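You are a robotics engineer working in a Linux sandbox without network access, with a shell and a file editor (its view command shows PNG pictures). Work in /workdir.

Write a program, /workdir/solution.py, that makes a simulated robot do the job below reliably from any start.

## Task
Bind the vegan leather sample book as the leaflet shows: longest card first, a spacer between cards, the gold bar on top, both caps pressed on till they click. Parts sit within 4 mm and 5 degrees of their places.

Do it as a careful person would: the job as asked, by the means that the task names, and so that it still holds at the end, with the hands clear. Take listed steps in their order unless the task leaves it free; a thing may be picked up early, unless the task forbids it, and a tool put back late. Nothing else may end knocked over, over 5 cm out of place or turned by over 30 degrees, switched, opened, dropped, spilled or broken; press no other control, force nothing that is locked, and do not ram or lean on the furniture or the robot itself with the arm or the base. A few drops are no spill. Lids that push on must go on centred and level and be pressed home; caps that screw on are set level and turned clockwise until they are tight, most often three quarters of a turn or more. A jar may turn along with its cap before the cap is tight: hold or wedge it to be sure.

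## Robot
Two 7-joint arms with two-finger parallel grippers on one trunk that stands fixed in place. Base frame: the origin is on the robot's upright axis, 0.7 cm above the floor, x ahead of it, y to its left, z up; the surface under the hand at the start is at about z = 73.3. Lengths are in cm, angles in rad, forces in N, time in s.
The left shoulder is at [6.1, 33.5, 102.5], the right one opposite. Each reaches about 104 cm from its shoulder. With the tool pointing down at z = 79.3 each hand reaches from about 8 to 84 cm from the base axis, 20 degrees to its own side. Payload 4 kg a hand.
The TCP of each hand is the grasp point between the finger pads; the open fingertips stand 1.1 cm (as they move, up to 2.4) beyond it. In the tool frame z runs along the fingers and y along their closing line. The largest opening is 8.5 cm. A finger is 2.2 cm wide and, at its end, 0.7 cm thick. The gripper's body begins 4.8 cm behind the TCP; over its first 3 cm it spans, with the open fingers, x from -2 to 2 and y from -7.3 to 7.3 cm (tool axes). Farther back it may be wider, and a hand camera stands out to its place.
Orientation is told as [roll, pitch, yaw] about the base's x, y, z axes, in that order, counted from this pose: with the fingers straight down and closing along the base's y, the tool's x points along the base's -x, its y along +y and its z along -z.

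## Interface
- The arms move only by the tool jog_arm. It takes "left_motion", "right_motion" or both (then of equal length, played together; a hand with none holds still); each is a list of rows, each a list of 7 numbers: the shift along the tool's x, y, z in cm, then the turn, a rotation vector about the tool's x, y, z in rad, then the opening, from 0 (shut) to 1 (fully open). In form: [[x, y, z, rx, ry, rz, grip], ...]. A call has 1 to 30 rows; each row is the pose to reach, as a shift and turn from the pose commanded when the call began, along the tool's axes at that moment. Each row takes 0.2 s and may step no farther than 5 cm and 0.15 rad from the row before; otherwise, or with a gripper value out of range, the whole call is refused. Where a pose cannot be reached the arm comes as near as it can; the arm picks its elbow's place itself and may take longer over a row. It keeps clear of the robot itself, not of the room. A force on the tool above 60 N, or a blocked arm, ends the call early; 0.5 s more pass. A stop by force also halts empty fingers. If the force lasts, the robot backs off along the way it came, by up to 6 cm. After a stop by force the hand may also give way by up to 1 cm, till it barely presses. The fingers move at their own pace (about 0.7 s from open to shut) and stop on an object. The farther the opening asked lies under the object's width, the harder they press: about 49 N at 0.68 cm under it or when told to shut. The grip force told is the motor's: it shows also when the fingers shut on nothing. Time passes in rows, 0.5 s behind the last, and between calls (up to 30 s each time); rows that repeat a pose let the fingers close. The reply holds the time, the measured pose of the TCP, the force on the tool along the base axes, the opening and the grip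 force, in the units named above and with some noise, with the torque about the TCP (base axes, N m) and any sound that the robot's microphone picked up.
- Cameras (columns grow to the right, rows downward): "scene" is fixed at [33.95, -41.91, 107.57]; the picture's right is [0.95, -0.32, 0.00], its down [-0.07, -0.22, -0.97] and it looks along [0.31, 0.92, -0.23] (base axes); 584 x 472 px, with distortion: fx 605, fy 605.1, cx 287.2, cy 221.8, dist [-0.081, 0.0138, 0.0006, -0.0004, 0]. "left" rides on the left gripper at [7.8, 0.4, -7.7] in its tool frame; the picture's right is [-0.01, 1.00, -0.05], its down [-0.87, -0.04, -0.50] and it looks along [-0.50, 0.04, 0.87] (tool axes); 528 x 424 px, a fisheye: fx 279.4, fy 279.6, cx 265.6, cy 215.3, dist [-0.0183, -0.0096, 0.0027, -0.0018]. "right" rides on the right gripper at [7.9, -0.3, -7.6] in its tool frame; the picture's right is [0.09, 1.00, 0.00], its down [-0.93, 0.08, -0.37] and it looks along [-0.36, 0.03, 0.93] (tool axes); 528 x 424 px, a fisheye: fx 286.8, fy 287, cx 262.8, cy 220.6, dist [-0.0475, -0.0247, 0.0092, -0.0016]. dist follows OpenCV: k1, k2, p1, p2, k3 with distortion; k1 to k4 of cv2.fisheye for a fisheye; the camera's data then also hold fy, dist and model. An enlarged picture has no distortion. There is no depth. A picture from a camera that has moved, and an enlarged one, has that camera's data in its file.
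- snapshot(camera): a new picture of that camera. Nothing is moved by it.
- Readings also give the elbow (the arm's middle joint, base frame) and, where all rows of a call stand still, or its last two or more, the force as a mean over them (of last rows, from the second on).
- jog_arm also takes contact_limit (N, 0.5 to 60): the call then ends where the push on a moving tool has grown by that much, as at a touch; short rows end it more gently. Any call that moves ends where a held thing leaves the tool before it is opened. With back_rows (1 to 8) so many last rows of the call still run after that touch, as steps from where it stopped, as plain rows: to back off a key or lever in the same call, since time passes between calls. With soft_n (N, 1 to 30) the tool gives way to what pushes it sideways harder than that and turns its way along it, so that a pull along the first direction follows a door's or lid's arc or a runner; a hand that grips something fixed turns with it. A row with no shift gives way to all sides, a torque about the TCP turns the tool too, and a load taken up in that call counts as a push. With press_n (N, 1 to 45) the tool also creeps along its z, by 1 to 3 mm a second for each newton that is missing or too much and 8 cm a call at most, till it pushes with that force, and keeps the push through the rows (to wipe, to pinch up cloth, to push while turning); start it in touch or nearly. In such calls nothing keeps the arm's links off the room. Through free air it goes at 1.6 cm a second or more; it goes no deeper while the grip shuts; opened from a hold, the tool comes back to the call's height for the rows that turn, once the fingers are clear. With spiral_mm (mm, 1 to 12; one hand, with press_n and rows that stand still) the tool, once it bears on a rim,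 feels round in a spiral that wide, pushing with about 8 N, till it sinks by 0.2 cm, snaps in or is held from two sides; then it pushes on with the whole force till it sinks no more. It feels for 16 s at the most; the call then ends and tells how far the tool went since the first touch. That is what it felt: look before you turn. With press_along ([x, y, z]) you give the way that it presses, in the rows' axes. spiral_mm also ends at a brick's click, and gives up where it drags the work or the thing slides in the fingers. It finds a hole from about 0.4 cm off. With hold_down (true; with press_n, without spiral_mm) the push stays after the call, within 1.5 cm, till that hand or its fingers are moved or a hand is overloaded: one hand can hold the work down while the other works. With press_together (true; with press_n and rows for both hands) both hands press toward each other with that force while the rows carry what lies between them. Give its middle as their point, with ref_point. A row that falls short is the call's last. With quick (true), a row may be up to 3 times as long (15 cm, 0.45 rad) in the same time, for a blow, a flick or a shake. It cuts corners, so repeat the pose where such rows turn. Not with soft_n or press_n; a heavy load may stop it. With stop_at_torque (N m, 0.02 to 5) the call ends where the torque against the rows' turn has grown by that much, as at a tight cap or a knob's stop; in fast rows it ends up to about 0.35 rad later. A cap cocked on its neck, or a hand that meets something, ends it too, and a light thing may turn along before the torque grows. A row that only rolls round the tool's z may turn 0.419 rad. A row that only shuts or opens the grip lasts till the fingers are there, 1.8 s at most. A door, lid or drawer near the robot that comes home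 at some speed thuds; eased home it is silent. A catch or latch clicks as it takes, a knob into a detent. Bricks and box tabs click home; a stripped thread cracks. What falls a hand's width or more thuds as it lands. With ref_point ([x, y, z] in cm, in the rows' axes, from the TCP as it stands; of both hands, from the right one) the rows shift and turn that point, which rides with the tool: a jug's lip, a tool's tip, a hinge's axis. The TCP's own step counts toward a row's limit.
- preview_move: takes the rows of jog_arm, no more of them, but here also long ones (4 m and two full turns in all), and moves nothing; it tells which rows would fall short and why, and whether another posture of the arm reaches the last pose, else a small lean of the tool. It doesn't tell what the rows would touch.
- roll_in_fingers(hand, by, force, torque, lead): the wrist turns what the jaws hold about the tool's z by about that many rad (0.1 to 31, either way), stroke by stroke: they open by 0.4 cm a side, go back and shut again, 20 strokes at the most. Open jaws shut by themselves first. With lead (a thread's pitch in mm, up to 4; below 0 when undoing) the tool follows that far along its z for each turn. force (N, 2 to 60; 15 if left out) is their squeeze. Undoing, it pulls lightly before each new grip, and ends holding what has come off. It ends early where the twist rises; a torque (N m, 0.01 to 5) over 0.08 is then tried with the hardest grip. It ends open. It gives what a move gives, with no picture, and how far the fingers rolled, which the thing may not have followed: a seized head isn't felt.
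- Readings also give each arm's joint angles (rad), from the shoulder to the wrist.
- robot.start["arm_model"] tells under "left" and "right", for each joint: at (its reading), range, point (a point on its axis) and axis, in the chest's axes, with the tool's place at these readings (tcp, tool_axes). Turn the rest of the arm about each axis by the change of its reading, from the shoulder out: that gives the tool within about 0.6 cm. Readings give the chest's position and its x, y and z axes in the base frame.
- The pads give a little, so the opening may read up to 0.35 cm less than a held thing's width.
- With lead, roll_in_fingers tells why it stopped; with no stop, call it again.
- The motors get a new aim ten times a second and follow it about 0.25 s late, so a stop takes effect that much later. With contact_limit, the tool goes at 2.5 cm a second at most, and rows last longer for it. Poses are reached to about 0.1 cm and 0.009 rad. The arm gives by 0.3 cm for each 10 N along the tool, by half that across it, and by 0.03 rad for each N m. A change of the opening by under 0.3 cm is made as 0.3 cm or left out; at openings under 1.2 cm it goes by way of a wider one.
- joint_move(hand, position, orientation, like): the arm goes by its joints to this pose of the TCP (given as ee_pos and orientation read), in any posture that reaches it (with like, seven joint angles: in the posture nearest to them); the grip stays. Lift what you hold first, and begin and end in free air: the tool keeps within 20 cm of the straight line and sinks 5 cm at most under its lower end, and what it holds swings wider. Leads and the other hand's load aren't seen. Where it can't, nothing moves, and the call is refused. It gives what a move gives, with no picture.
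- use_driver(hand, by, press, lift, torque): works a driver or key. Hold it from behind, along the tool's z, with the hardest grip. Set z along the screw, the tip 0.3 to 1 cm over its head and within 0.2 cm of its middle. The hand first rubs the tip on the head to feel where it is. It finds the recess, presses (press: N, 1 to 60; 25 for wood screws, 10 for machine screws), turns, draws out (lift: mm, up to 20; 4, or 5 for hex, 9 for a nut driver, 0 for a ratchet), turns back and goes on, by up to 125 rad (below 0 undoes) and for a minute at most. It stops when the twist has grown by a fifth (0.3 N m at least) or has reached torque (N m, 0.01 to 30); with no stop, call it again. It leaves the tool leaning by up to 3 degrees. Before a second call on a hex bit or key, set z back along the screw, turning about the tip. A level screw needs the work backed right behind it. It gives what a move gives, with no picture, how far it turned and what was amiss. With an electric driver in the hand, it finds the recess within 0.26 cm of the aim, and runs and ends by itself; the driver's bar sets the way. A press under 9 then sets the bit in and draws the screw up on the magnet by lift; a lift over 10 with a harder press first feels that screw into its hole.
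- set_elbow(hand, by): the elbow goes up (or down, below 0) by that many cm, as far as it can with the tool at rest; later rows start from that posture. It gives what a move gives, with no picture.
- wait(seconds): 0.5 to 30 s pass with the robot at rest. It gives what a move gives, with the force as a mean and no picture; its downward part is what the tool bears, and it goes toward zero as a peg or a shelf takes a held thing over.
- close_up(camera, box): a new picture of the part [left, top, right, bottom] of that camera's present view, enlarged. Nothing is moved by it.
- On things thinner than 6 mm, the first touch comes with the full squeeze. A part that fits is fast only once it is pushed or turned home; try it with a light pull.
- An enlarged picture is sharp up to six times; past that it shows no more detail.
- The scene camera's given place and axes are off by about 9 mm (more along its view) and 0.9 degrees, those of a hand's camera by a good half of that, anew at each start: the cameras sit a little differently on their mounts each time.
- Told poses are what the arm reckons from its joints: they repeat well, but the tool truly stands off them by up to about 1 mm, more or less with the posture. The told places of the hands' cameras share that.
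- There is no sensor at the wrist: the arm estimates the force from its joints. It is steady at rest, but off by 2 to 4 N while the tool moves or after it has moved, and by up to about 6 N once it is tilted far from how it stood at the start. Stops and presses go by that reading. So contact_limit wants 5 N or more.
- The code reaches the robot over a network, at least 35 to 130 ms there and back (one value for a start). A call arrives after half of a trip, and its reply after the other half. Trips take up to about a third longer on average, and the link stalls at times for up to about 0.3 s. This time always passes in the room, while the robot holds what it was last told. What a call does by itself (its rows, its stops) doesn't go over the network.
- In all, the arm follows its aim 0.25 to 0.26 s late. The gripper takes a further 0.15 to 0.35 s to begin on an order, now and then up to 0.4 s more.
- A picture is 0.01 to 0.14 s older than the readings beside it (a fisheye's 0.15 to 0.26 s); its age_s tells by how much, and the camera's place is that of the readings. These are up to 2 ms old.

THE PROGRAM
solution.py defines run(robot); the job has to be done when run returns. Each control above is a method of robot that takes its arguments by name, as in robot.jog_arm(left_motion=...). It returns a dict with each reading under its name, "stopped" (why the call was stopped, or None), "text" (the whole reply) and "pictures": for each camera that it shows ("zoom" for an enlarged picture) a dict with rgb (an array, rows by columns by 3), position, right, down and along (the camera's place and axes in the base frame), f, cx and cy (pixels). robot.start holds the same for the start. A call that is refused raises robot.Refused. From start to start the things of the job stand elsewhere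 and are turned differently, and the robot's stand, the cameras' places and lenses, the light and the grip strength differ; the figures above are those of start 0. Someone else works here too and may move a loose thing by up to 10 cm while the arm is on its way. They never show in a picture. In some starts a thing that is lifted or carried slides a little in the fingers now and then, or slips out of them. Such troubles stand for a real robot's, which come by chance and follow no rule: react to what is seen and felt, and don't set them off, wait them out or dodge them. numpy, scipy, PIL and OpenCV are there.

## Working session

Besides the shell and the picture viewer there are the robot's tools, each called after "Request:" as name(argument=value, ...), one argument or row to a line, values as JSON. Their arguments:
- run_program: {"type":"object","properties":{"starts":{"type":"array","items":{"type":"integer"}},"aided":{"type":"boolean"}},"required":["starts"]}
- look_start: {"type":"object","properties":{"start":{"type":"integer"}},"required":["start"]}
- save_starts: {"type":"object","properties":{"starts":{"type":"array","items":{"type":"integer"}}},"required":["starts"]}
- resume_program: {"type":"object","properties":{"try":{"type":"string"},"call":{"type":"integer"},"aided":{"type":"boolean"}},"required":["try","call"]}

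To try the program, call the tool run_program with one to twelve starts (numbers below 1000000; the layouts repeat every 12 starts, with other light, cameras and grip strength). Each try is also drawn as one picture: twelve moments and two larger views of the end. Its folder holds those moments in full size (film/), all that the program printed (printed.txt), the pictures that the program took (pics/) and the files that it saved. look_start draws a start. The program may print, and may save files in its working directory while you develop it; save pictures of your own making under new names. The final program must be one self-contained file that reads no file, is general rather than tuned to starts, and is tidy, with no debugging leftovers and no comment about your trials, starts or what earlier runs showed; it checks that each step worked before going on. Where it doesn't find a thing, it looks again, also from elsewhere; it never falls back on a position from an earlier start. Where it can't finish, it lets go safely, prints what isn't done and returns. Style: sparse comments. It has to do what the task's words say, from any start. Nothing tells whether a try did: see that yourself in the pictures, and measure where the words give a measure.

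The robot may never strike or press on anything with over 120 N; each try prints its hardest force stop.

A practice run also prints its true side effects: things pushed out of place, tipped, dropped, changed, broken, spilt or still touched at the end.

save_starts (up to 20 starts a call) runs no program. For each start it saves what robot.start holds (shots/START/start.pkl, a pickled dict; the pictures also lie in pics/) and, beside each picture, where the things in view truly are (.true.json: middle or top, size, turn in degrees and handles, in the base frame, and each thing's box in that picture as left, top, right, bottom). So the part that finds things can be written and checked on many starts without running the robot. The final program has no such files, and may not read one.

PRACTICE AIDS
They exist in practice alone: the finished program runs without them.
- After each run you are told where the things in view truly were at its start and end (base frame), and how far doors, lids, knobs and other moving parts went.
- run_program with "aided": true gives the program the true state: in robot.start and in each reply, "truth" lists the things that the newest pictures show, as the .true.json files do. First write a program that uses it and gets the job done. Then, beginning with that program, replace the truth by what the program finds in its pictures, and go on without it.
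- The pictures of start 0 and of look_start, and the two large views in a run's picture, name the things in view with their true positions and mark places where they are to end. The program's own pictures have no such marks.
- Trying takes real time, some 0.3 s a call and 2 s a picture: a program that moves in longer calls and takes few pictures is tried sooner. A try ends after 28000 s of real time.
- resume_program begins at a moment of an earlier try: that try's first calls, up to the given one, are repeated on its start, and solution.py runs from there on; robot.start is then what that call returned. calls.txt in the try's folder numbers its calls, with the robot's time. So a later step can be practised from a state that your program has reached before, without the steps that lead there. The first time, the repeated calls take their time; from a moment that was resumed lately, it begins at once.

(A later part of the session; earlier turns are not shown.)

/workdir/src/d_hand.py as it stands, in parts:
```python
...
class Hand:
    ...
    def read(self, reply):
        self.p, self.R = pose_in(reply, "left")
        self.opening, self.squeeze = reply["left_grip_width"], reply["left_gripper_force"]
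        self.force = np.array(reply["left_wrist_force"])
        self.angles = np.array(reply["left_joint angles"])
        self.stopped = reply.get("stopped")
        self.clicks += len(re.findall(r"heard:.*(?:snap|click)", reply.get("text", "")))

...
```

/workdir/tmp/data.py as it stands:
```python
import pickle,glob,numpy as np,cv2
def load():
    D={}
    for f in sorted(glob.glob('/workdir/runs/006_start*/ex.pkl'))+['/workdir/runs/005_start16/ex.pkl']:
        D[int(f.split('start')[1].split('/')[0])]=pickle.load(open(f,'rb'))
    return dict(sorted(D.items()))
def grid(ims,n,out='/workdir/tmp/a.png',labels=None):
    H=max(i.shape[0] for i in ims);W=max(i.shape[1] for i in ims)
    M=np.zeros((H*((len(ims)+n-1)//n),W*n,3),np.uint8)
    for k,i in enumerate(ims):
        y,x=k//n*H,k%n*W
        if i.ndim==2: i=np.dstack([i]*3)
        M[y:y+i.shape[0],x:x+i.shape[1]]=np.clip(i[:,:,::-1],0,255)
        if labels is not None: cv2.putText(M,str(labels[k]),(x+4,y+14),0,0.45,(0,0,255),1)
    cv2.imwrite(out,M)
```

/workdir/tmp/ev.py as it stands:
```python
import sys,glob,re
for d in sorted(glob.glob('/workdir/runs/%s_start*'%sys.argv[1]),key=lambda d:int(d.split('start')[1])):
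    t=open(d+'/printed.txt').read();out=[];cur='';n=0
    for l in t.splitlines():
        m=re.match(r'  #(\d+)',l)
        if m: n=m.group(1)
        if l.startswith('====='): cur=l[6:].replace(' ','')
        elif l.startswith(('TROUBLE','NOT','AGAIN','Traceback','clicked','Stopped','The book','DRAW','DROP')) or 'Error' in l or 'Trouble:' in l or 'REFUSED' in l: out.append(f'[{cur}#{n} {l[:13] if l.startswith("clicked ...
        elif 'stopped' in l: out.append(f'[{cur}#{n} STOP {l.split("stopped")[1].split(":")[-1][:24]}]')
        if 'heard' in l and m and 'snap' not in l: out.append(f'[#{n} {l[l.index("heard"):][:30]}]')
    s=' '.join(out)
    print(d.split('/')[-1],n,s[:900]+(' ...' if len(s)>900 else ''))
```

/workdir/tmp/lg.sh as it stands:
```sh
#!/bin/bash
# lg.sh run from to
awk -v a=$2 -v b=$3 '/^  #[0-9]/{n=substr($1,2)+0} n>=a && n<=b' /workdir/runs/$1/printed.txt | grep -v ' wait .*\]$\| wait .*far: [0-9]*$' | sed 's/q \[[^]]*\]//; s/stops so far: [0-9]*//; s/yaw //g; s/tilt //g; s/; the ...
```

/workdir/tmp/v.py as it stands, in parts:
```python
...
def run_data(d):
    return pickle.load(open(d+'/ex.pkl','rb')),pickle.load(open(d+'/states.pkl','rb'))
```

View /workdir/tmp/a.png

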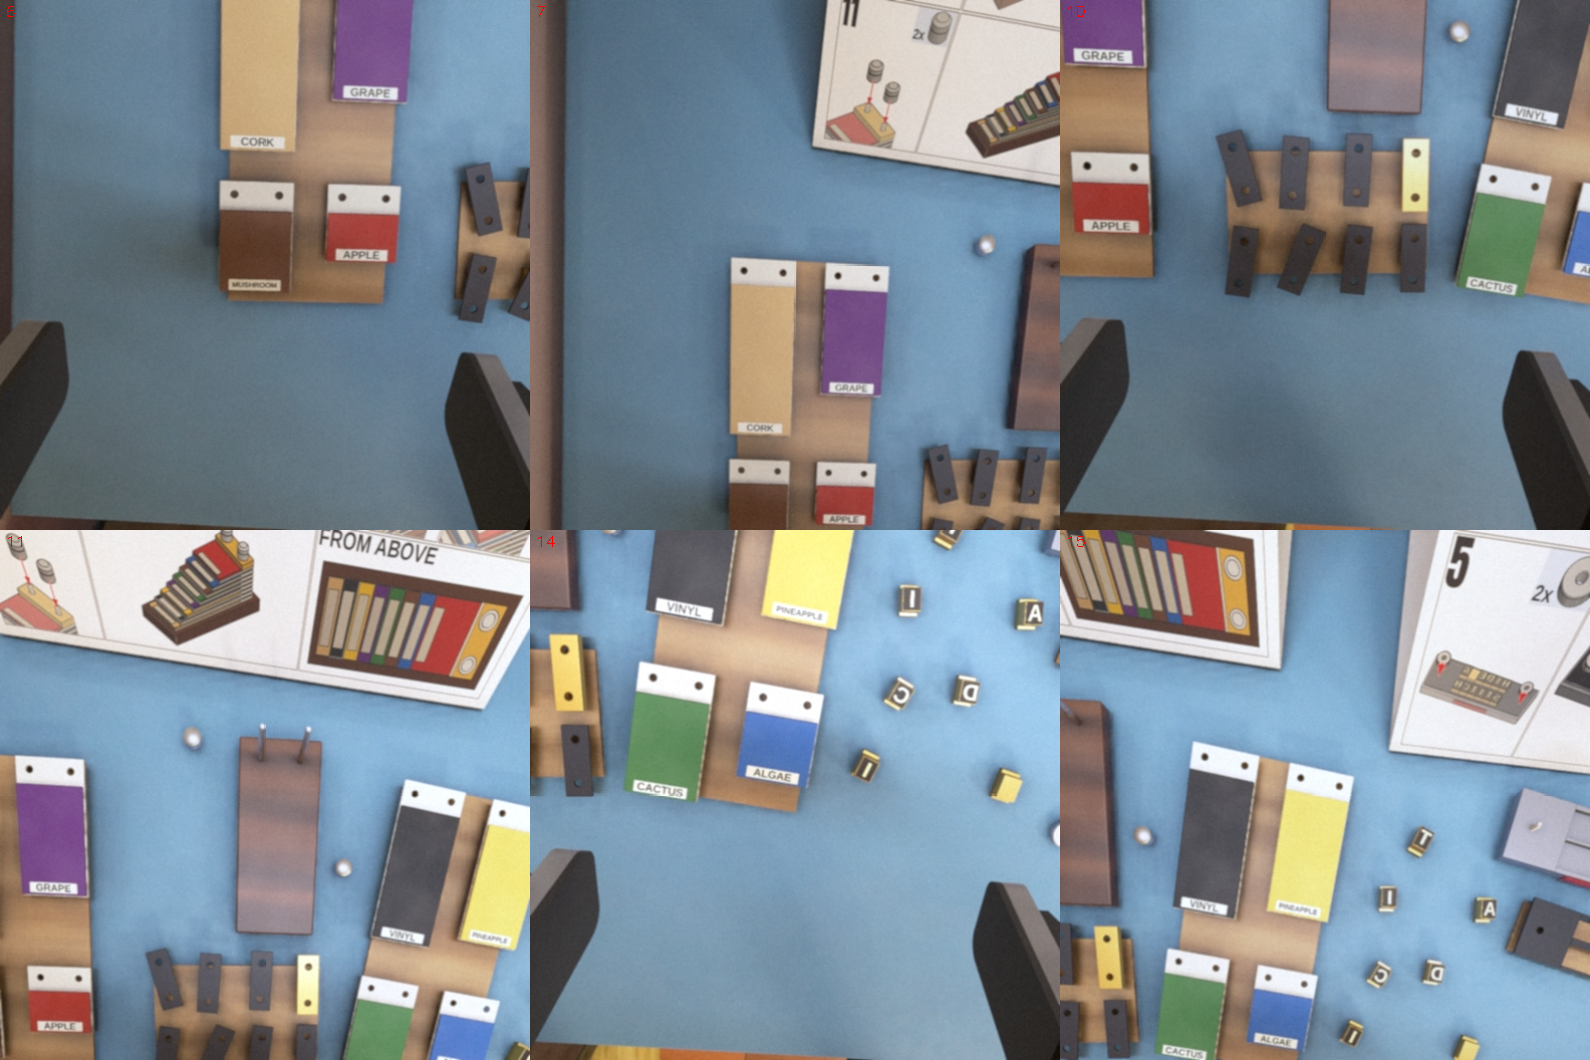

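Request:
run_program(
  starts=[61,62,63,64,65,66,67,68,69,70,71,72],
)

```text
start 61: the program ran to its end; ended at 754 s after 560 calls; force stops 0; side effects: none; picture: runs/021_start61/film.png
truly, at the start (base frame, cm): sample book base middle [76.3, 41.0, 78.1], turned -83.0 degrees; cork sample card middle [71.2, 65.7, 76.6], turned -89.0 degrees; spacer strip middle [54.2, 48.8, 76.5], turned -16.0 degrees; vinyl sample card middle [69.9, 22.0, 76.6], turned -103.0 degrees; spacer strip middle [52.6, 43.6, 76.5], turned -20.0 degrees; pineapple sample card middle [68.4, 13.1, 76.6], turned -103.0 degrees; spacer strip middle [51.0, 39.2, 76.5], turned -34.0 degrees; grape sample card middle [73.3, 56.7, 76.6], turned -89.0 degrees; spacer strip middle [49.6, 34.9, 76.5], turned -2.0 degrees; cactus sample card middle [55.6, 25.4, 76.6], turned -103.0 degrees; spacer strip middle [61.2, 46.4, 76.5], turned 147.0 degrees; mushroom sample card middle [57.8, 65.4, 76.6], turned -89.0 degrees; spacer strip middle [59.5, 42.1, 76.5], turned -14.0 degrees; algae sample card middle [54.8, 16.3, 76.6], turned -103.0 degrees; spacer strip middle [57.6, 36.9, 76.5], turned 172.0 degrees; apple sample card middle [59.2, 56.4, 76.6], turned -89.0 degrees
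truly, at the end (base frame, cm): sample book base middle [76.4, 41.1, 78.1], turned -82.0 degrees; cork sample card middle [76.3, 41.1, 76.6], turned -83.0 degrees; spacer strip middle [82.4, 42.0, 77.2], turned -82.0 degrees; vinyl sample card middle [76.9, 41.2, 77.1], turned -82.0 degrees; spacer strip middle [82.4, 42.0, 78.7], turned -82.0 degrees; pineapple sample card middle [77.5, 41.3, 77.6], turned -82.0 degrees; spacer strip middle [82.4, 41.9, 79.8], turned -83.0 degrees; grape sample card middle [78.1, 41.4, 78.1], turned -83.0 degrees; spacer strip middle [82.4, 42.0, 77.7], turned -82.0 degrees; cactus sample card middle [78.7, 41.5, 78.6], turned -82.0 degrees; spacer strip middle [82.3, 41.9, 76.7], turned 98.0 degrees; mushroom sample card middle [79.3, 41.6, 79.1], turned -83.0 degrees; spacer strip middle [82.4, 42.0, 78.2], turned -82.0 degrees; algae sample card middle [80.0, 41.6, 79.6], turned -83.0 degrees; spacer strip middle [82.4, 41.9, 79.3], turned 97.0 degrees; apple sample card middle [80.6, 41.6, 80.1], turned -83.0 degrees

start 62: the program ran to its end; ended at 840 s after 568 calls; force stops 0; side effects: none; picture: runs/021_start62/film.png
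truly, at the start (base frame, cm): sample book base middle [71.7, 49.5, 77.4], turned -109.0 degrees; cork sample card middle [67.7, 73.0, 75.6], turned -93.0 degrees; spacer strip middle [48.5, 55.5, 75.3], turned -153.0 degrees; vinyl sample card middle [68.8, 31.6, 75.6], turned -84.0 degrees; spacer strip middle [48.6, 49.8, 75.3], turned 164.0 degrees; pineapple sample card middle [70.4, 22.3, 75.6], turned -84.0 degrees; spacer strip middle [48.3, 45.0, 75.3], turned 175.0 degrees; grape sample card middle [69.3, 63.5, 75.6], turned -93.0 degrees; spacer strip middle [48.0, 39.3, 75.3], turned 179.0 degrees; cactus sample card middle [52.1, 29.9, 75.6], turned -84.0 degrees; spacer strip middle [56.2, 55.5, 75.3], turned 171.0 degrees; mushroom sample card middle [52.4, 73.7, 75.6], turned -93.0 degrees; spacer strip middle [56.4, 50.1, 75.3], turned 5.0 degrees; algae sample card middle [54.4, 20.7, 75.6], turned -84.0 degrees; spacer strip middle [56.3, 44.2, 75.3], turned 174.0 degrees; apple sample card middle [53.3, 64.3, 75.6], turned -93.0 degrees
truly, at the end (base frame, cm): sample book base middle [71.8, 49.5, 77.4], turned -108.0 degrees; cork sample card middle [71.7, 49.6, 75.7], turned -109.0 degrees; spacer strip middle [78.1, 47.5, 75.8], turned 72.0 degrees; vinyl sample card middle [72.3, 49.4, 76.2], turned -109.0 degrees; spacer strip middle [78.1, 47.5, 78.1], turned -109.0 degrees; pineapple sample card middle [73.0, 49.1, 76.8], turned -108.0 degrees; spacer strip middle [78.1, 47.5, 76.4], turned -109.0 degrees; grape sample card middle [73.6, 49.0, 77.3], turned -108.0 degrees; spacer strip middle [78.1, 47.5, 77.5], turned -108.0 degrees; cactus sample card middle [74.2, 48.8, 77.9], turned -109.0 degrees; spacer strip middle [78.2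, 47.4, 79.2], turned -109.0 degrees; mushroom sample card middle [74.9, 48.5, 78.4], turned -108.0 degrees; spacer strip middle [78.1, 47.4, 78.6], turned 71.0 degrees; algae sample card middle [75.5, 48.3, 79.0], turned -108.0 degrees; spacer strip middle [78.1, 47.4, 76.9], turned -108.0 degrees; apple sample card middle [76.2, 48.1, 79.6], turned -108.0 degrees

start 63: the program ran to its end; ended at 124 s after 83 calls; force stops 0; side effects: none; picture: runs/021_start63/film.png
truly, at the start (base frame, cm): sample book base middle [69.3, 52.2, 77.5], turned -75.0 degrees; cork sample card middle [55.6, 79.7, 75.9], turned -70.0 degrees; spacer strip middle [47.2, 56.1, 76.0], turned -154.0 degrees; vinyl sample card middle [69.6, 37.0, 75.9], turned -78.0 degrees; spacer strip middle [48.5, 51.6, 76.0], turned -164.0 degrees; pineapple sample card middle [72.1, 28.9, 75.9], turned -78.0 degrees; spacer strip middle [48.7, 46.9, 76.0], turned 7.0 degrees; grape sample card middle [60.5, 72.5, 75.9], turned -70.0 degrees; spacer strip middle [49.0, 42.6, 76.0], turned -4.0 degrees; cactus sample card middle [53.4, 33.6, 75.9], turned -78.0 degrees; spacer strip middle [55.4, 57.0, 76.0], turned 155.0 degrees; mushroom sample card middle [41.4, 74.4, 75.9], turned -70.0 degrees; spacer strip middle [55.4, 53.0, 76.0], turned -22.0 degrees; algae sample card middle [56.5, 25.6, 75.9], turned -78.0 degrees; spacer strip middle [56.3, 48.3, 76.0], turned -16.0 degrees; apple sample card middle [45.6, 67.0, 75.9], turned -70.0 degrees
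truly, at the end (base frame, cm): sample book base middle [69.3, 52.2, 77.5], turned -75.0 degrees; cork sample card middle [55.6, 79.7, 75.9], turned -70.0 degrees; spacer strip middle [47.2, 56.1, 76.0], turned -154.0 degrees; vinyl sample card middle [69.6, 37.0, 75.9], turned -78.0 degrees; spacer strip middle [48.5, 51.6, 76.0], turned -164.0 degrees; pineapple sample card middle [72.1, 28.9, 75.9], turned -78.0 degrees; spacer strip middle [48.7, 46.9, 76.0], turned 7.0 degrees; grape sample card middle [60.5, 72.5, 75.9], turned -70.0 degrees; spacer strip middle [49.0, 42.6, 76.0], turned -4.0 degrees; cactus sample card middle [53.4, 33.6, 75.9], turned -78.0 degrees; spacer strip middle [55.4, 57.0, 76.0], turned 155.0 degrees; mushroom sample card middle [41.4, 74.4, 75.9], turned -70.0 degrees; spacer strip middle [55.4, 53.0, 76.0], turned -22.0 degrees; algae sample card middle [56.5, 25.6, 75.9], turned -78.0 degrees; spacer strip middle [56.3, 48.3, 76.0], turned -16.0 degrees; apple sample card middle [45.6, 67.0, 75.9], turned -70.0 degrees

start 64: the program ran to its end; ended at 748 s after 557 calls; force stops 0; side effects: none; picture: runs/021_start64/film.png
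truly, at the start (base frame, cm): sample book base middle [81.1, 36.5, 78.3], turned -105.0 degrees; cork sample card middle [83.8, 63.4, 76.3], turned -101.0 degrees; spacer strip middle [55.0, 46.9, 76.2], turned 178.0 degrees; vinyl sample card middle [76.6, 23.3, 76.3], turned -93.0 degrees; spacer strip middle [55.5, 42.3, 76.2], turned 22.0 degrees; pineapple sample card middle [76.9, 14.8, 76.3], turned -93.0 degrees; spacer strip middle [55.5, 37.6, 76.2], turned -7.0 degrees; grape sample card middle [84.1, 54.6, 76.3], turned -101.0 degrees; spacer strip middle [56.0, 32.4, 76.2], turned 177.0 degrees; cactus sample card middle [60.9, 24.2, 76.3], turned -93.0 degrees; spacer strip middle [63.1, 47.9, 76.2], turned 166.0 degrees; mushroom sample card middle [69.6, 66.2, 76.3], turned -101.0 degrees; spacer strip middle [63.0, 42.6, 76.2], turned -179.0 degrees; algae sample card middle [61.7, 15.5, 76.3], turned -93.0 degrees; spacer strip middle [64.0, 38.0, 76.2], turned 12.0 degrees; apple sample card middle [69.2, 57.5, 76.3], turned -101.0 degrees
truly, at the end (base frame, cm): sample book base middle [81.2, 43.3, 78.3], turned -111.0 degrees; cork sample card middle [81.1, 43.3, 76.6], turned -111.0 degrees; spacer strip middle [87.6, 40.8, 77.9], turned -111.0 degrees; vinyl sample card middle [81.7, 43.1, 77.2], turned -111.0 degrees; spacer strip middle [87.7, 40.8, 79.6], turned 69.0 degrees; pineapple sample card middle [82.4, 42.9, 77.7], turned -111.0 degrees; spacer strip middle [87.7, 40.8, 77.3], turned 69.0 degrees; grape sample card middle [83.0, 42.6, 78.3], turned -111.0 degrees; spacer strip middle [87.7, 40.8, 80.2], turned -111.0 degrees; cactus sample card middle [83.7, 42.3, 78.9], turned -111.0 degrees; spacer strip middle [87.6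, 40.7, 78.5], turned -111.0 degrees; mushroom sample card middle [84.3, 42.1, 79.4], turned -111.0 degrees; spacer strip middle [87.7, 40.8, 79.1], turned -111.0 degrees; algae sample card middle [85.0, 41.8, 80.0], turned -111.0 degrees; spacer strip middle [87.6, 40.8, 76.7], turned 69.0 degrees; apple sample card middle [85.6, 41.5, 80.6], turned -111.0 degrees

start 65: the program ran to its end; ended at 799 s after 540 calls; force stops 0; side effects: none; picture: runs/021_start65/film.png
truly, at the start (base frame, cm): sample book base middle [75.2, 43.5, 77.5], turned -86.0 degrees; cork sample card middle [71.1, 72.6, 75.6], turned -86.0 degrees; spacer strip middle [53.3, 52.5, 75.4], turned 177.0 degrees; vinyl sample card middle [74.3, 29.9, 75.6], turned -94.0 degrees; spacer strip middle [53.9, 47.6, 75.4], turned -17.0 degrees; pineapple sample card middle [74.4, 21.2, 75.6], turned -94.0 degrees; spacer strip middle [54.3, 43.1, 75.4], turned 179.0 degrees; grape sample card middle [73.7, 64.1, 75.6], turned -86.0 degrees; spacer strip middle [54.9, 38.4, 75.4], turned -175.0 degrees; cactus sample card middle [57.9, 31.2, 75.7], turned -94.0 degrees; spacer strip middle [61.0, 53.2, 75.4], turned -159.0 degrees; mushroom sample card middle [56.0, 71.6, 75.6], turned -86.0 degrees; spacer strip middle [61.0, 48.8, 75.4], turned 1.0 degrees; algae sample card middle [58.6, 22.4, 75.6], turned -94.0 degrees; spacer strip middle [61.8, 43.8, 75.4], turned -177.0 degrees; apple sample card middle [58.0, 63.0, 75.6], turned -86.0 degrees
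truly, at the end (base frame, cm): sample book base middle [75.4, 43.5, 77.5], turned -85.0 degrees; cork sample card middle [75.2, 43.6, 75.7], turned -85.0 degrees; spacer strip middle [82.2, 44.1, 76.4], turned 94.0 degrees; vinyl sample card middle [75.9, 43.6, 76.3], turned -86.0 degrees; spacer strip middle [82.2, 44.1, 77.0], turned 95.0 degrees; pineapple sample card middle [76.6, 43.6, 76.9], turned -86.0 degrees; spacer strip middle [82.3, 44.1, 78.2], turned -86.0 degrees; grape sample card middle [77.3, 43.7, 77.4], turned -85.0 degrees; spacer strip middle [82.2, 44.1, 78.8], turned -85.0 degrees; cactus sample card middle [78.0, 43.8, 78.0], turned -86.0 degrees; spacer strip middle [82.2, 44.1, 75.9], turned -85.0 degrees; mushroom sample card middle [78.7, 43.9, 78.6], turned -86.0 degrees; spacer strip middle [82.2, 44.1, 77.6], turned -85.0 degrees; algae sample card middle [79.4, 43.9, 79.2], turned -85.0 degrees; spacer strip middle [82.3, 44.1, 79.3], turned 95.0 degrees; apple sample card middle [80.1, 43.9, 79.8], turned -85.0 degrees

start 66: the program ran to its end; ended at 1435 s after 1021 calls; force stops 0; side effects: none; picture: runs/021_start66/film.png
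truly, at the start (base frame, cm): sample book base middle [74.8, 40.9, 77.4], turned -75.0 degrees; cork sample card middle [70.9, 65.2, 75.6], turned -93.0 degrees; spacer strip middle [53.0, 50.8, 75.6], turned -5.0 degrees; vinyl sample card middle [70.4, 24.3, 75.6], turned -100.0 degrees; spacer strip middle [52.4, 46.3, 75.6], turned 177.0 degrees; pineapple sample card middle [69.5, 15.0, 75.6], turned -100.0 degrees; spacer strip middle [52.0, 41.4, 75.6], turned -173.0 degrees; grape sample card middle [72.4, 55.8, 75.6], turned -93.0 degrees; spacer strip middle [52.0, 36.6, 75.6], turned -20.0 degrees; cactus sample card middle [55.7, 26.8, 75.6], turned -100.0 degrees; spacer strip middle [59.7, 50.2, 75.6], turned 174.0 degrees; mushroom sample card middle [57.3, 65.9, 75.6], turned -93.0 degrees; spacer strip middle [59.2, 45.5, 75.6], turned 168.0 degrees; algae sample card middle [55.4, 17.4, 75.6], turned -100.0 degrees; spacer strip middle [58.9, 40.3, 75.6], turned -2.0 degrees; apple sample card middle [58.1, 56.5, 75.6], turned -93.0 degrees
truly, at the end (base frame, cm): sample book base middle [74.9, 40.9, 77.4], turned -74.0 degrees; cork sample card middle [74.8, 40.8, 75.8], turned -74.0 degrees; spacer strip middle [53.0, 50.8, 75.6], turned -5.0 degrees; vinyl sample card middle [75.4, 41.0, 76.3], turned -74.0 degrees; spacer strip middle [80.9, 42.5, 78.5], turned 105.0 degrees; pineapple sample card middle [76.0, 41.2, 76.8], turned -75.0 degrees; spacer strip middle [80.9, 42.6, 76.4], turned 105.0 degrees; grape sample card middle [76.6, 41.4, 77.3], turned -74.0 degrees; spacer strip middle [80.9, 42.5, 77.0], turned -74.0 degrees; cactus sample card middle [77.2, 41.6, 77.8], turned -75.0 degrees; spacer strip middle [80.9, 42.5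, 78.0], turned 105.0 degrees; mushroom sample card middle [77.8, 41.7, 78.4], turned -75.0 degrees; spacer strip middle [80.9, 42.6, 77.5], turned 106.0 degrees; algae sample card middle [78.5, 41.8, 78.9], turned -75.0 degrees; spacer strip middle [80.9, 42.6, 75.9], turned -74.0 degrees; apple sample card middle [58.1, 56.5, 75.6], turned -93.0 degrees

start 67: the program ran to its end; ended at 270 s after 169 calls; force stops 0; side effects: none; picture: runs/021_start67/film.png
truly, at the start (base frame, cm): sample book base middle [76.4, 45.9, 77.4], turned -165.0 degrees; cork sample card middle [68.5, 75.3, 75.7], turned -81.0 degrees; spacer strip middle [49.4, 53.2, 75.5], turned -155.0 degrees; vinyl sample card middle [65.5, 31.1, 75.7], turned -85.0 degrees; spacer strip middle [50.5, 47.7, 75.5], turned -168.0 degrees; pineapple sample card middle [66.9, 22.0, 75.7], turned -85.0 degrees; spacer strip middle [51.2, 43.6, 75.5], turned 19.0 degrees; grape sample card middle [71.9, 66.6, 75.7], turned -81.0 degrees; spacer strip middle [52.6, 38.6, 75.5], turned -11.0 degrees; cactus sample card middle [49.2, 29.7, 75.7], turned -85.0 degrees; spacer strip middle [57.0, 55.0, 75.5], turned 178.0 degrees; mushroom sample card middle [53.7, 73.0, 75.7], turned -81.0 degrees; spacer strip middle [57.8, 50.0, 75.5], turned -176.0 degrees; algae sample card middle [51.3, 20.7, 75.7], turned -85.0 degrees; spacer strip middle [58.8, 45.0, 75.5], turned 13.0 degrees; apple sample card middle [56.4, 64.2, 75.7], turned -81.0 degrees
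truly, at the end (base frame, cm): sample book base middle [76.4, 45.9, 77.4], turned -165.0 degrees; cork sample card middle [68.5, 75.3, 75.7], turned -81.0 degrees; spacer strip middle [49.4, 53.2, 75.5], turned -155.0 degrees; vinyl sample card middle [65.5, 31.1, 75.7], turned -85.0 degrees; spacer strip middle [50.5, 47.7, 75.5], turned -168.0 degrees; pineapple sample card middle [66.9, 22.0, 75.7], turned -85.0 degrees; spacer strip middle [51.2, 43.6, 75.5], turned 19.0 degrees; grape sample card middle [71.9, 66.6, 75.7], turned -81.0 degrees; spacer strip middle [52.6, 38.6, 75.5], turned -11.0 degrees; cactus sample card middle [49.2, 29.7, 75.7], turned -85.0 degrees; spacer strip middle [57.0, 55.0, 75.5], turned 178.0 degrees; mushroom sample card middle [53.7, 73.0, 75.7], turned -81.0 degrees; spacer strip middle [57.8, 50.0, 75.5], turned -176.0 degrees; algae sample card middle [51.3, 20.7, 75.7], turned -85.0 degrees; spacer strip middle [58.8, 45.0, 75.5], turned 13.0 degrees; apple sample card middle [56.4, 64.2, 75.7], turned -81.0 degrees

start 68: the program ran to its end; ended at 760 s after 536 calls; force stops 0; side effects: none; picture: runs/021_start68/film.png
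truly, at the start (base frame, cm): sample book base middle [71.4, 50.2, 78.6], turned -175.0 degrees; cork sample card middle [67.0, 73.2, 76.9], turned -93.0 degrees; spacer strip middle [45.3, 54.8, 76.8], turned 24.0 degrees; vinyl sample card middle [69.1, 35.5, 76.9], turned -80.0 degrees; spacer strip middle [47.3, 50.3, 76.8], turned 14.0 degrees; pineapple sample card middle [71.3, 27.1, 76.9], turned -80.0 degrees; spacer strip middle [49.1, 44.6, 76.8], turned 20.0 degrees; grape sample card middle [68.5, 64.5, 76.9], turned -93.0 degrees; spacer strip middle [50.9, 39.7, 76.8], turned 18.0 degrees; cactus sample card middle [53.9, 32.8, 76.9], turned -80.0 degrees; spacer strip middle [51.6, 57.6, 76.8], turned -163.0 degrees; mushroom sample card middle [52.8, 73.9, 76.9], turned -93.0 degrees; spacer strip middle [53.7, 52.6, 76.8], turned 41.0 degrees; algae sample card middle [56.6, 24.5, 76.9], turned -80.0 degrees; spacer strip middle [55.7, 47.2, 76.8], turned -137.0 degrees; apple sample card middle [53.7, 65.2, 76.9], turned -93.0 degrees
truly, at the end (base frame, cm): sample book base middle [71.4, 50.1, 78.6], turned -175.0 degrees; cork sample card middle [71.5, 50.2, 77.0], turned -175.0 degrees; spacer strip middle [72.0, 44.0, 80.3], turned 5.0 degrees; vinyl sample card middle [71.5, 49.6, 77.5], turned -175.0 degrees; spacer strip middle [72.0, 43.9, 78.7], turned 4.0 degrees; pineapple sample card middle [71.6, 49.0, 78.0], turned -175.0 degrees; spacer strip middle [72.0, 44.0, 77.6], turned 5.0 degrees; grape sample card middle [71.6, 48.3, 78.5], turned -176.0 degrees; spacer strip middle [72.0, 43.9, 77.1], turned 5.0 degrees; cactus sample card middle [71.6, 47.8, 79.0], turned -175.0 degrees; spacer strip middle [72.0, 44.0, 79.7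], turned -176.0 degrees; mushroom sample card middle [71.7, 47.1, 79.6], turned -175.0 degrees; spacer strip middle [72.0, 44.0, 79.2], turned 5.0 degrees; algae sample card middle [71.8, 46.5, 80.1], turned -176.0 degrees; spacer strip middle [72.0, 44.0, 78.2], turned -175.0 degrees; apple sample card middle [71.8, 45.9, 80.7], turned -175.0 degrees

start 69: the program ran to its end; ended at 739 s after 527 calls; force stops 0; side effects: none; picture: runs/021_start69/film.png
truly, at the start (base frame, cm): sample book base middle [66.9, 51.9, 77.3], turned -103.0 degrees; cork sample card middle [69.9, 78.5, 75.7], turned -91.0 degrees; spacer strip middle [43.1, 58.9, 75.5], turned 9.0 degrees; vinyl sample card middle [70.2, 34.7, 75.7], turned -84.0 degrees; spacer strip middle [42.8, 53.7, 75.5], turned -12.0 degrees; pineapple sample card middle [71.8, 25.1, 75.7], turned -84.0 degrees; spacer strip middle [42.3, 48.7, 75.5], turned -7.0 degrees; grape sample card middle [71.6, 68.8, 75.7], turned -91.0 degrees; spacer strip middle [42.3, 43.8, 75.5], turned -4.0 degrees; cactus sample card middle [55.7, 33.3, 75.7], turned -84.0 degrees; spacer strip middle [50.6, 58.4, 75.5], turned -173.0 degrees; mushroom sample card middle [56.6, 78.7, 75.7], turned -91.0 degrees; spacer strip middle [50.4, 53.3, 75.5], turned 24.0 degrees; algae sample card middle [57.9, 23.7, 75.7], turned -84.0 degrees; spacer strip middle [49.3, 48.5, 75.5], turned -176.0 degrees; apple sample card middle [57.6, 69.0, 75.7], turned -91.0 degrees
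truly, at the end (base frame, cm): sample book base middle [67.0, 51.9, 77.3], turned -103.0 degrees; cork sample card middle [66.9, 51.9, 75.7], turned -103.0 degrees; spacer strip middle [73.1, 50.5, 77.4], turned 77.0 degrees; vinyl sample card middle [67.5, 51.7, 76.2], turned -103.0 degrees; spacer strip middle [73.0, 50.4, 76.9], turned 77.0 degrees; pineapple sample card middle [68.1, 51.6, 76.7], turned -103.0 degrees; spacer strip middle [73.0, 50.5, 79.0], turned 77.0 degrees; grape sample card middle [68.7, 51.4, 77.3], turned -103.0 degrees; spacer strip middle [73.0, 50.5, 78.5], turned 77.0 degrees; cactus sample card middle [69.3, 51.3, 77.8], turned -103.0 degrees; spacer strip middle [73.1, 50.5, 76.4], turned -103.0 degrees; mushroom sample card middle [69.9, 51.2, 78.3], turned -103.0 degrees; spacer strip middle [73.0, 50.4, 75.8], turned 77.0 degrees; algae sample card middle [70.5, 51.0, 78.8], turned -103.0 degrees; spacer strip middle [73.1, 50.4, 78.0], turned -103.0 degrees; apple sample card middle [71.1, 50.9, 79.4], turned -103.0 degrees

start 70: the program ran to its end; ended at 1106 s after 749 calls; force stops 0; side effects: none; picture: runs/021_start70/film.png
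truly, at the start (base frame, cm): sample book base middle [68.4, 55.4, 78.4], turned -86.0 degrees; cork sample card middle [70.0, 79.2, 76.4], turned -86.0 degrees; spacer strip middle [43.8, 58.4, 76.4], turned -172.0 degrees; vinyl sample card middle [69.3, 38.4, 76.4], turned -84.0 degrees; spacer strip middle [43.8, 53.2, 76.4], turned 174.0 degrees; pineapple sample card middle [70.8, 29.7, 76.4], turned -84.0 degrees; spacer strip middle [44.4, 48.5, 76.4], turned 2.0 degrees; grape sample card middle [72.5, 70.5, 76.4], turned -86.0 degrees; spacer strip middle [44.6, 44.3, 76.4], turned 170.0 degrees; cactus sample card middle [54.5, 37.0, 76.4], turned -84.0 degrees; spacer strip middle [50.9, 58.4, 76.4], turned 178.0 degrees; mushroom sample card middle [56.4, 78.2, 76.4], turned -86.0 degrees; spacer strip middle [51.4, 54.3, 76.4], turned 2.0 degrees; algae sample card middle [56.6, 28.3, 76.4], turned -84.0 degrees; spacer strip middle [51.5, 49.3, 76.4], turned 5.0 degrees; apple sample card middle [58.2, 69.5, 76.4], turned -86.0 degrees
truly, at the end (base frame, cm): sample book base middle [68.2, 55.3, 78.4], turned -87.0 degrees; cork sample card middle [68.1, 55.4, 76.7], turned -87.0 degrees; spacer strip middle [74.9, 55.7, 79.7], turned 93.0 degrees; vinyl sample card middle [68.8, 55.3, 77.3], turned -87.0 degrees; spacer strip middle [74.9, 55.7, 77.4], turned 94.0 degrees; pineapple sample card middle [69.4, 55.4, 77.8], turned -87.0 degrees; spacer strip middle [74.9, 55.7, 78.5], turned -87.0 degrees; grape sample card middle [70.1, 55.4, 78.4], turned -87.0 degrees; spacer strip middle [74.9, 55.7, 79.1], turned -86.0 degrees; cactus sample card middle [70.8, 55.5, 78.9], turned -87.0 degrees; spacer strip middle [74.9, 55.8, 80.3],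 turned 93.0 degrees; mushroom sample card middle [71.5, 55.5, 79.5], turned -87.0 degrees; spacer strip middle [74.9, 55.7, 76.8], turned -87.0 degrees; algae sample card middle [72.2, 55.6, 80.1], turned -87.0 degrees; spacer strip middle [74.9, 55.6, 78.0], turned 93.0 degrees; apple sample card middle [72.8, 55.6, 80.7], turned -87.0 degrees

start 71: the program ran to its end; ended at 787 s after 582 calls; force stops 0; side effects: none; picture: runs/021_start71/film.png
truly, at the start (base frame, cm): sample book base middle [70.0, 46.5, 78.0], turned -101.0 degrees; cork sample card middle [64.7, 73.6, 76.6], turned -96.0 degrees; spacer strip middle [45.8, 53.8, 76.3], turned 11.0 degrees; vinyl sample card middle [68.6, 31.7, 76.6], turned -87.0 degrees; spacer strip middle [46.9, 49.1, 76.3], turned 14.0 degrees; pineapple sample card middle [69.6, 22.4, 76.6], turned -87.0 degrees; spacer strip middle [48.1, 43.6, 76.3], turned -157.0 degrees; grape sample card middle [65.5, 64.0, 76.6], turned -96.0 degrees; spacer strip middle [48.3, 38.3, 76.3], turned 20.0 degrees; cactus sample card middle [53.9, 31.0, 76.6], turned -87.0 degrees; spacer strip middle [53.1, 54.9, 76.3], turned -10.0 degrees; mushroom sample card middle [51.3, 75.1, 76.6], turned -96.0 degrees; spacer strip middle [53.8, 50.1, 76.3], turned 32.0 degrees; algae sample card middle [55.5, 21.7, 76.6], turned -87.0 degrees; spacer strip middle [55.6, 44.9, 76.3], turned 35.0 degrees; apple sample card middle [51.4, 65.6, 76.6], turned -96.0 degrees
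truly, at the end (base frame, cm): sample book base middle [66.0, 51.1, 78.0], turned -101.0 degrees; cork sample card middle [66.0, 51.1, 76.4], turned -101.0 degrees; spacer strip middle [72.0, 49.9, 77.6], turned 79.0 degrees; vinyl sample card middle [66.5, 51.0, 76.9], turned -101.0 degrees; spacer strip middle [72.0, 50.0, 78.1], turned 79.0 degrees; pineapple sample card middle [67.1, 50.9, 77.5], turned -101.0 degrees; spacer strip middle [72.0, 49.9, 76.6], turned -101.0 degrees; grape sample card middle [67.8, 50.8, 78.0], turned -101.0 degrees; spacer strip middle [72.1, 50.0, 77.1], turned 80.0 degrees; cactus sample card middle [68.4, 50.7, 78.5], turned -101.0 degrees; spacer strip middle [72.0, 50.0, 78.6], turned 79.0 degrees; mushroom sample card middle [69.0, 50.6, 79.0], turned -101.0 degrees; spacer strip middle [72.0, 50.0, 79.7], turned 79.0 degrees; algae sample card middle [69.6, 50.4, 79.5], turned -101.0 degrees; spacer strip middle [72.1, 50.0, 79.1], turned 79.0 degrees; apple sample card middle [70.1, 50.3, 80.0], turned -101.0 degrees

start 72: the program ran to its end; ended at 775 s after 539 calls; force stops 0; side effects: none; picture: runs/021_start72/film.png
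truly, at the start (base frame, cm): sample book base middle [80.7, 35.2, 76.9], turned -86.0 degrees; cork sample card middle [74.2, 61.5, 75.3], turned -111.0 degrees; spacer strip middle [60.4, 45.5, 75.2], turned -23.0 degrees; vinyl sample card middle [71.4, 20.1, 75.3], turned -107.0 degrees; spacer strip middle [58.8, 41.4, 75.2], turned -16.0 degrees; pineapple sample card middle [69.3, 11.1, 75.3], turned -107.0 degrees; spacer strip middle [57.0, 37.3, 75.2], turned -11.0 degrees; grape sample card middle [72.7, 52.2, 75.3], turned -111.0 degrees; spacer strip middle [55.4, 32.4, 75.2], turned 174.0 degrees; cactus sample card middle [57.1, 24.5, 75.3], turned -107.0 degrees; spacer strip middle [67.3, 42.8, 75.2], turned -12.0 degrees; mushroom sample card middle [61.4, 66.4, 75.3], turned -111.0 degrees; spacer strip middle [65.0, 38.3, 75.2], turned 164.0 degrees; algae sample card middle [55.6, 15.3, 75.3], turned -107.0 degrees; spacer strip middle [63.4, 33.9, 75.2], turned 147.0 degrees; apple sample card middle [59.2, 57.4, 75.3], turned -111.0 degrees
truly, at the end (base frame, cm): sample book base middle [80.8, 35.2, 76.9], turned -86.0 degrees; cork sample card middle [80.7, 35.3, 75.3], turned -86.0 degrees; spacer strip middle [87.1, 35.8, 77.1], turned -86.0 degrees; vinyl sample card middle [81.3, 35.3, 75.8], turned -86.0 degrees; spacer strip middle [87.2, 35.8, 78.7], turned -86.0 degrees; pineapple sample card middle [81.9, 35.4, 76.4], turned -86.0 degrees; spacer strip middle [87.1, 35.8, 76.5], turned -86.0 degrees; grape sample card middle [82.6, 35.4, 76.9], turned -86.0 degrees; spacer strip middle [87.2, 35.8, 75.4], turned 94.0 degrees; cactus sample card middle [83.2, 35.5, 77.4], turned -86.0 degrees; spacer strip middle [87.1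, 35.8, 77.6], turned -86.0 degrees; mushroom sample card middle [83.9, 35.5, 78.0], turned -86.0 degrees; spacer strip middle [87.1, 35.7, 78.1], turned 94.0 degrees; algae sample card middle [84.5, 35.5, 78.5], turned -85.0 degrees; spacer strip middle [87.1, 35.8, 76.0], turned 94.0 degrees; apple sample card middle [85.1, 35.6, 79.1], turned -86.0 degrees
```

```bash
cd /workdir && python3 tmp/ev.py 021 | cut -c1-700; for s in 63 67; do grep -v '^  #' runs/021_start$s/printed.txt | cut -c1-260 | head -12; done
```

```text
021_start61 560 [cap#530 clicked True] [cap#550 STOP  the force on the tool c] [cap#556 clicked True] [cap#559 The book is bound and both caps have clicked.]
021_start62 568 [cap#534 clicked True] [cap#564 clicked True] [cap#567 The book is bound and both caps have clicked.]
021_start63 83 [#82 Stopped at the card 1: the base was not found. Not]
021_start64 557 [cap#529 clicked True] [cap#553 clicked True] [cap#556 The book is bound and both caps have clicked.]
021_start65 540 [cap#510 clicked True] [cap#534 STOP  the force on the tool c] [cap#536 clicked True] [cap#539 The book is bound and both caps have clicked.]
021_start66 1021 [spacer2#188 NOT THERE <spacer [59.72 50.19 75.66] yaw 83.9 til] [spacer2#191 NOT THERE <spacer [53.04 50.8  75.81] yaw 84.8 til] [spacer2#194 NOT THERE <spacer [59.73 50.24 75.73] yaw 83.6 til] [spacer4#312 NOT THERE <spacer [52.44 46.26 75.71] yaw 87.0 til] [spacer4#315 NOT THERE <spacer [52.97 50.76 75.78] yaw 84.8 til] [spacer4#318 NOT THERE <spacer [59.74 50.24 75.7 ] yaw 83.7 til] [spacer4#321 NOT THERE <spacer [53.02 50.82 75.78] yaw 84.8 til] [spacer4#324 NOT THERE <spacer [59.73 50.22 75.74] yaw 83.7 til] [spacer4#327 NOT THERE <spacer [53.02 50.81 75.78] yaw 84.8 til] [spacer4#330 NOT THERE <spacer [59.73 50.2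  75.74] yaw 83.6 til] [spacer4#333 NOT THERE <spacer [5
021_start67 169 [#168 Stopped at the card 1: the base was not found. Not]
021_start68 536 [cap#498 STOP  the force on the tool c] [cap#506 clicked True] [cap#526 STOP  the force on the tool c] [cap#532 clicked True] [cap#535 The book is bound and both caps have clicked.]
021_start69 527 [cap#501 STOP  the force on the tool c] [cap#501 clicked True] [cap#521 STOP  the force on the tool c] [cap#523 clicked True] [cap#526 The book is bound and both caps have clicked.]
021_start70 749 [spacer5#365 NOT THERE <spacer [50.85 58.46 76.71] yaw 87.5 til] [bar7#511 AGAIN lower] [cap#541 clicked False] [cap#556 NOT THERE <cap [66.1  61.41 75.87] yaw -65.1 tilt] [cap#563 NOT THERE <cap [52.23  1.74 75.87] yaw -34.5 tilt] [cap#573 NOT THERE <cap [52.29  1.93 75.87] yaw -34.3 tilt] [cap#576 NOT THERE <cap [46.6   1.63 75.87] yaw -38.1 tilt] [cap#592 NOT THERE <cap [66.12 61.4  75.87] yaw -65.2 tilt] [cap#599 NOT THERE <cap [52.01  2.38 75.87] yaw -34.1 tilt] [cap#616 NOT THERE <cap [66.1  61.35 75.87] yaw -65.2 tilt] [cap#622 NOT THERE <cap [69.44 20.54 75.87] yaw -11.6 tilt] [cap#635 TROUBLE it was not found] [cap#640 NOT THERE <cap [66.09 61.44 75.87] yaw -65.1 til
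021_start71 582 [bar7#516 AGAIN entry 0.320] [cap#547 STOP  the force on the tool c] [cap#551 clicked True] [cap#576 STOP  the force on the tool c] [cap#578 clicked True] [cap#581 The book is bound and both caps have clicked.]
021_start72 539 [cap#503 STOP  the force on the tool c] [cap#509 clicked True] [cap#529 STOP  the force on the tool c] [cap#535 clicked True] [cap#538 The book is bound and both caps have clicked.]
cal [-0.    -0.    -0.005 -0.485  0.623  0.377] 0.925 [7, 7, 7, 5, 6, 7] 7
boards
boards
boards
boards
Stopped at the card 1: the base was not found. Not done: card 1, spacer, card 2, spacer, card 3, spacer, card 4, spacer, card 5, spacer, card 6, spacer, card 7, spacer, card 8, bar, cap, cap.
cpu 11.121382816
                                                                                                                                                                                                                                                                    
cal [-0.008 -0.007  0.008  0.155 -0.117 -0.285] 0.966 [6, 7, 6, 7, 6, 7] 7
boards <base [52.6  67.85 75.44] yaw 99.0 tilt 0.0 -0.0 s0.966 q0.17>
tips
tips <posts [54.63 62.6  80.85] yaw -80.0 tilt 0.0 0.0 s0.966 q0.57>
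tips
tips
tips
tips
boards <base [52.58 67.84 75.44] yaw 99.0 tilt 0.0 0.0 s0.966 q0.17>
tips
tips <posts [54.61 62.57 80.85] yaw -80.0 tilt 0.0 0.0 s0.966 q0.56>
tips
```

```bash
cd /workdir/tmp && cat > t3.py <<'E'
from v import *
ims=[]
for s in (63,67):
    shots,_=run_data('/workdir/runs/021_start%d'%s)
    ims+=[shots[k]['rgb'] for k in (2,3)]
shots,_=run_data('/workdir/runs/021_start66')
import re
t=open('/workdir/runs/021_start66/printed.txt').read()
for c in (188,191): ims.append(shots[int(re.search(r'#%d pic left (\d+)'%c,t)[1])]['rgb'])
grid([cv2.resize(i,(520,520),interpolation=cv2.INTER_AREA) for i in ims],3)
E
python3 t3.py; ./lg.sh 021_start70 515 560 150 | grep -v "pic left"
```

```text
 #515 jog_arm [74.61, 55.82, 85.91] F [-0.5, 0.5, -1.6] w 6.76 0.0 
placed <bar [75.1 55.84 81.46] 3.6 0.0 -0.0 s1.036 q0.77> <bar [74.97 55.88 81.42] 3.4 0.5 0.1 s1.036 q0.93> bar
===== cap
 #518 joint_move [63.06, 47.16, 85.95] F [-0.8, 2.3, -0.3] w 6.76 0.1 
seen <cap [63.6 47.27 75.87] 0.0 0.0 -0.0 s1.036 q0.94>
 #521 jog_arm [63.01, 47.15, 79.59] F [-1.1, 1.7, 2.1] w 2.52 0.1 
close <cap [63.6 47.27 75.87] 14.4 0.0 -0.0 s1.042 q1.00>
grasp 5.600 2.554
 #524 jog_arm [63.03, 47.16, 79.3] F [-0.2, 1.6, 1.7] w 2.52 0.0 
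 #525 jog_arm [63.04, 47.11, 77.47] F [-0.7, 0.3, 1.0] w 2.52 0.1 
 #526 jog_arm [63.03, 47.11, 77.46] F [-0.7, 0.3, 1.1] w 1.55 40.8 
 #527 jog_arm [63.04, 47.1, 85.95] F [-0.5, 0.7, -2.4] w 1.55 40.6 
 #528 joint_move [68.97, 52.13, 85.85] F [-1.9, -0.2, -0.2] w 1.55 41.0 
tips <posts [74.95 55.81 82.29] 3.6 0.0 0.0 s1.036 q0.96>
posts now <posts [74.93 55.81 82.29] 3.5 0.0 -0.0 s1.036 q1.00>
held <cap [69.54 52.26 84.31] 18.0 -0.2 -0.2 s1.036 q1.00> <cap [69.53 52.28 84.31] 17.4 -0.2 -0.2 s1.037 q0.97>
 #531 jog_arm [74.44, 53.84, 85.39] F [-2.2, -1.0, 0.3] w 1.55 40.6 
 #532 jog_arm [74.5, 53.86, 84.64] F [-2.0, 1.0, 2.0] w 1.55 40.8 
 #533 jog_arm [74.54, 53.87, 84.47] F [-4.5, -0.4, 6.8] w 1.55 40.7 
 #534 jog_arm [74.54, 53.87, 84.48] F [-1.3, -0.7, 3.8] w 1.55 40.4 
 #536 jog_arm [74.5, 53.85, 84.38] F [-0.4, -0.3, 2.7] w 1.55 40.7 
 #538 jog_arm [74.48, 53.89, 84.29] F [-1.4, -0.4, -1.1] w 1.53 40.8 
 #540 jog_arm [74.46, 53.84, 84.13] F [-0.7, -0.2, -0.3] w 1.53 40.1 
clicked False
 #542 jog_arm [74.49, 53.86, 84.2] F [-1.0, 0.4, -0.1] w 2.11 0.0 
 #543 jog_arm [74.51, 53.86, 85.88] F [0.5, 0.5, -1.3] w 2.11 0.1 
 #544 jog_arm [74.67, 53.99, 87.0] F [-0.5, 0.5, -0.7] w 2.11 0.1 
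 #545 jog_arm [74.68, 54.0, 87.0] F [-0.5, 0.4, -0.6] w 0.0 30.7 
 #546 jog_arm [74.68, 53.98, 85.9] F [-2.1, 0.3, 1.2] w 0.0 30.8 
 #547 jog_arm [74.78, 53.99, 85.63] F [-2.0, 0.9, 5.5] w 0.0 31.1 
 #548 jog_arm [74.71, 53.96, 85.52] F [-1.1, 0.1, 1.8] w 0.0 30.5 heard: snap
 #550 jog_arm [74.73, 53.97, 86.92] F [-1.6, 1.4, 0.4] w 0.0 31.2 
 #551 pic scene 113
===== cap
 #552 joint_move [72.57, 55.99, 86.88] F [0.4, -0.1, -0.5] w 0.0 30.7 
 #553 joint_move [70.3, 58.01, 86.84] F [-1.1, 0.1, -1.0] w 0.0 31.4 
 #554 joint_move [65.88, 61.99, 86.79] F [1.2, 0.6, -0.1] w 0.0 31.1 
seen
NOT THERE <cap [66.1 61.41 75.87] -65.1 0.0 0.0 s1.036 q0.91>
 #557 joint_move [62.4, 47.01, 86.81] F [1.8, 0.8, -0.7] w 0.0 31.6 
 #558 joint_move [58.8, 32.04, 86.89] F [1.8, -0.4, -1.1] w 0.0 30.8 
 #559 joint_move [55.25, 17.03, 86.83] F [1.8, 1.8, -0.1] w 0.0 30.5 
 #560 joint_move [53.48, 9.54, 86.82] F [1.1, 2.0, -0.3] w 0.0 30.7 
```

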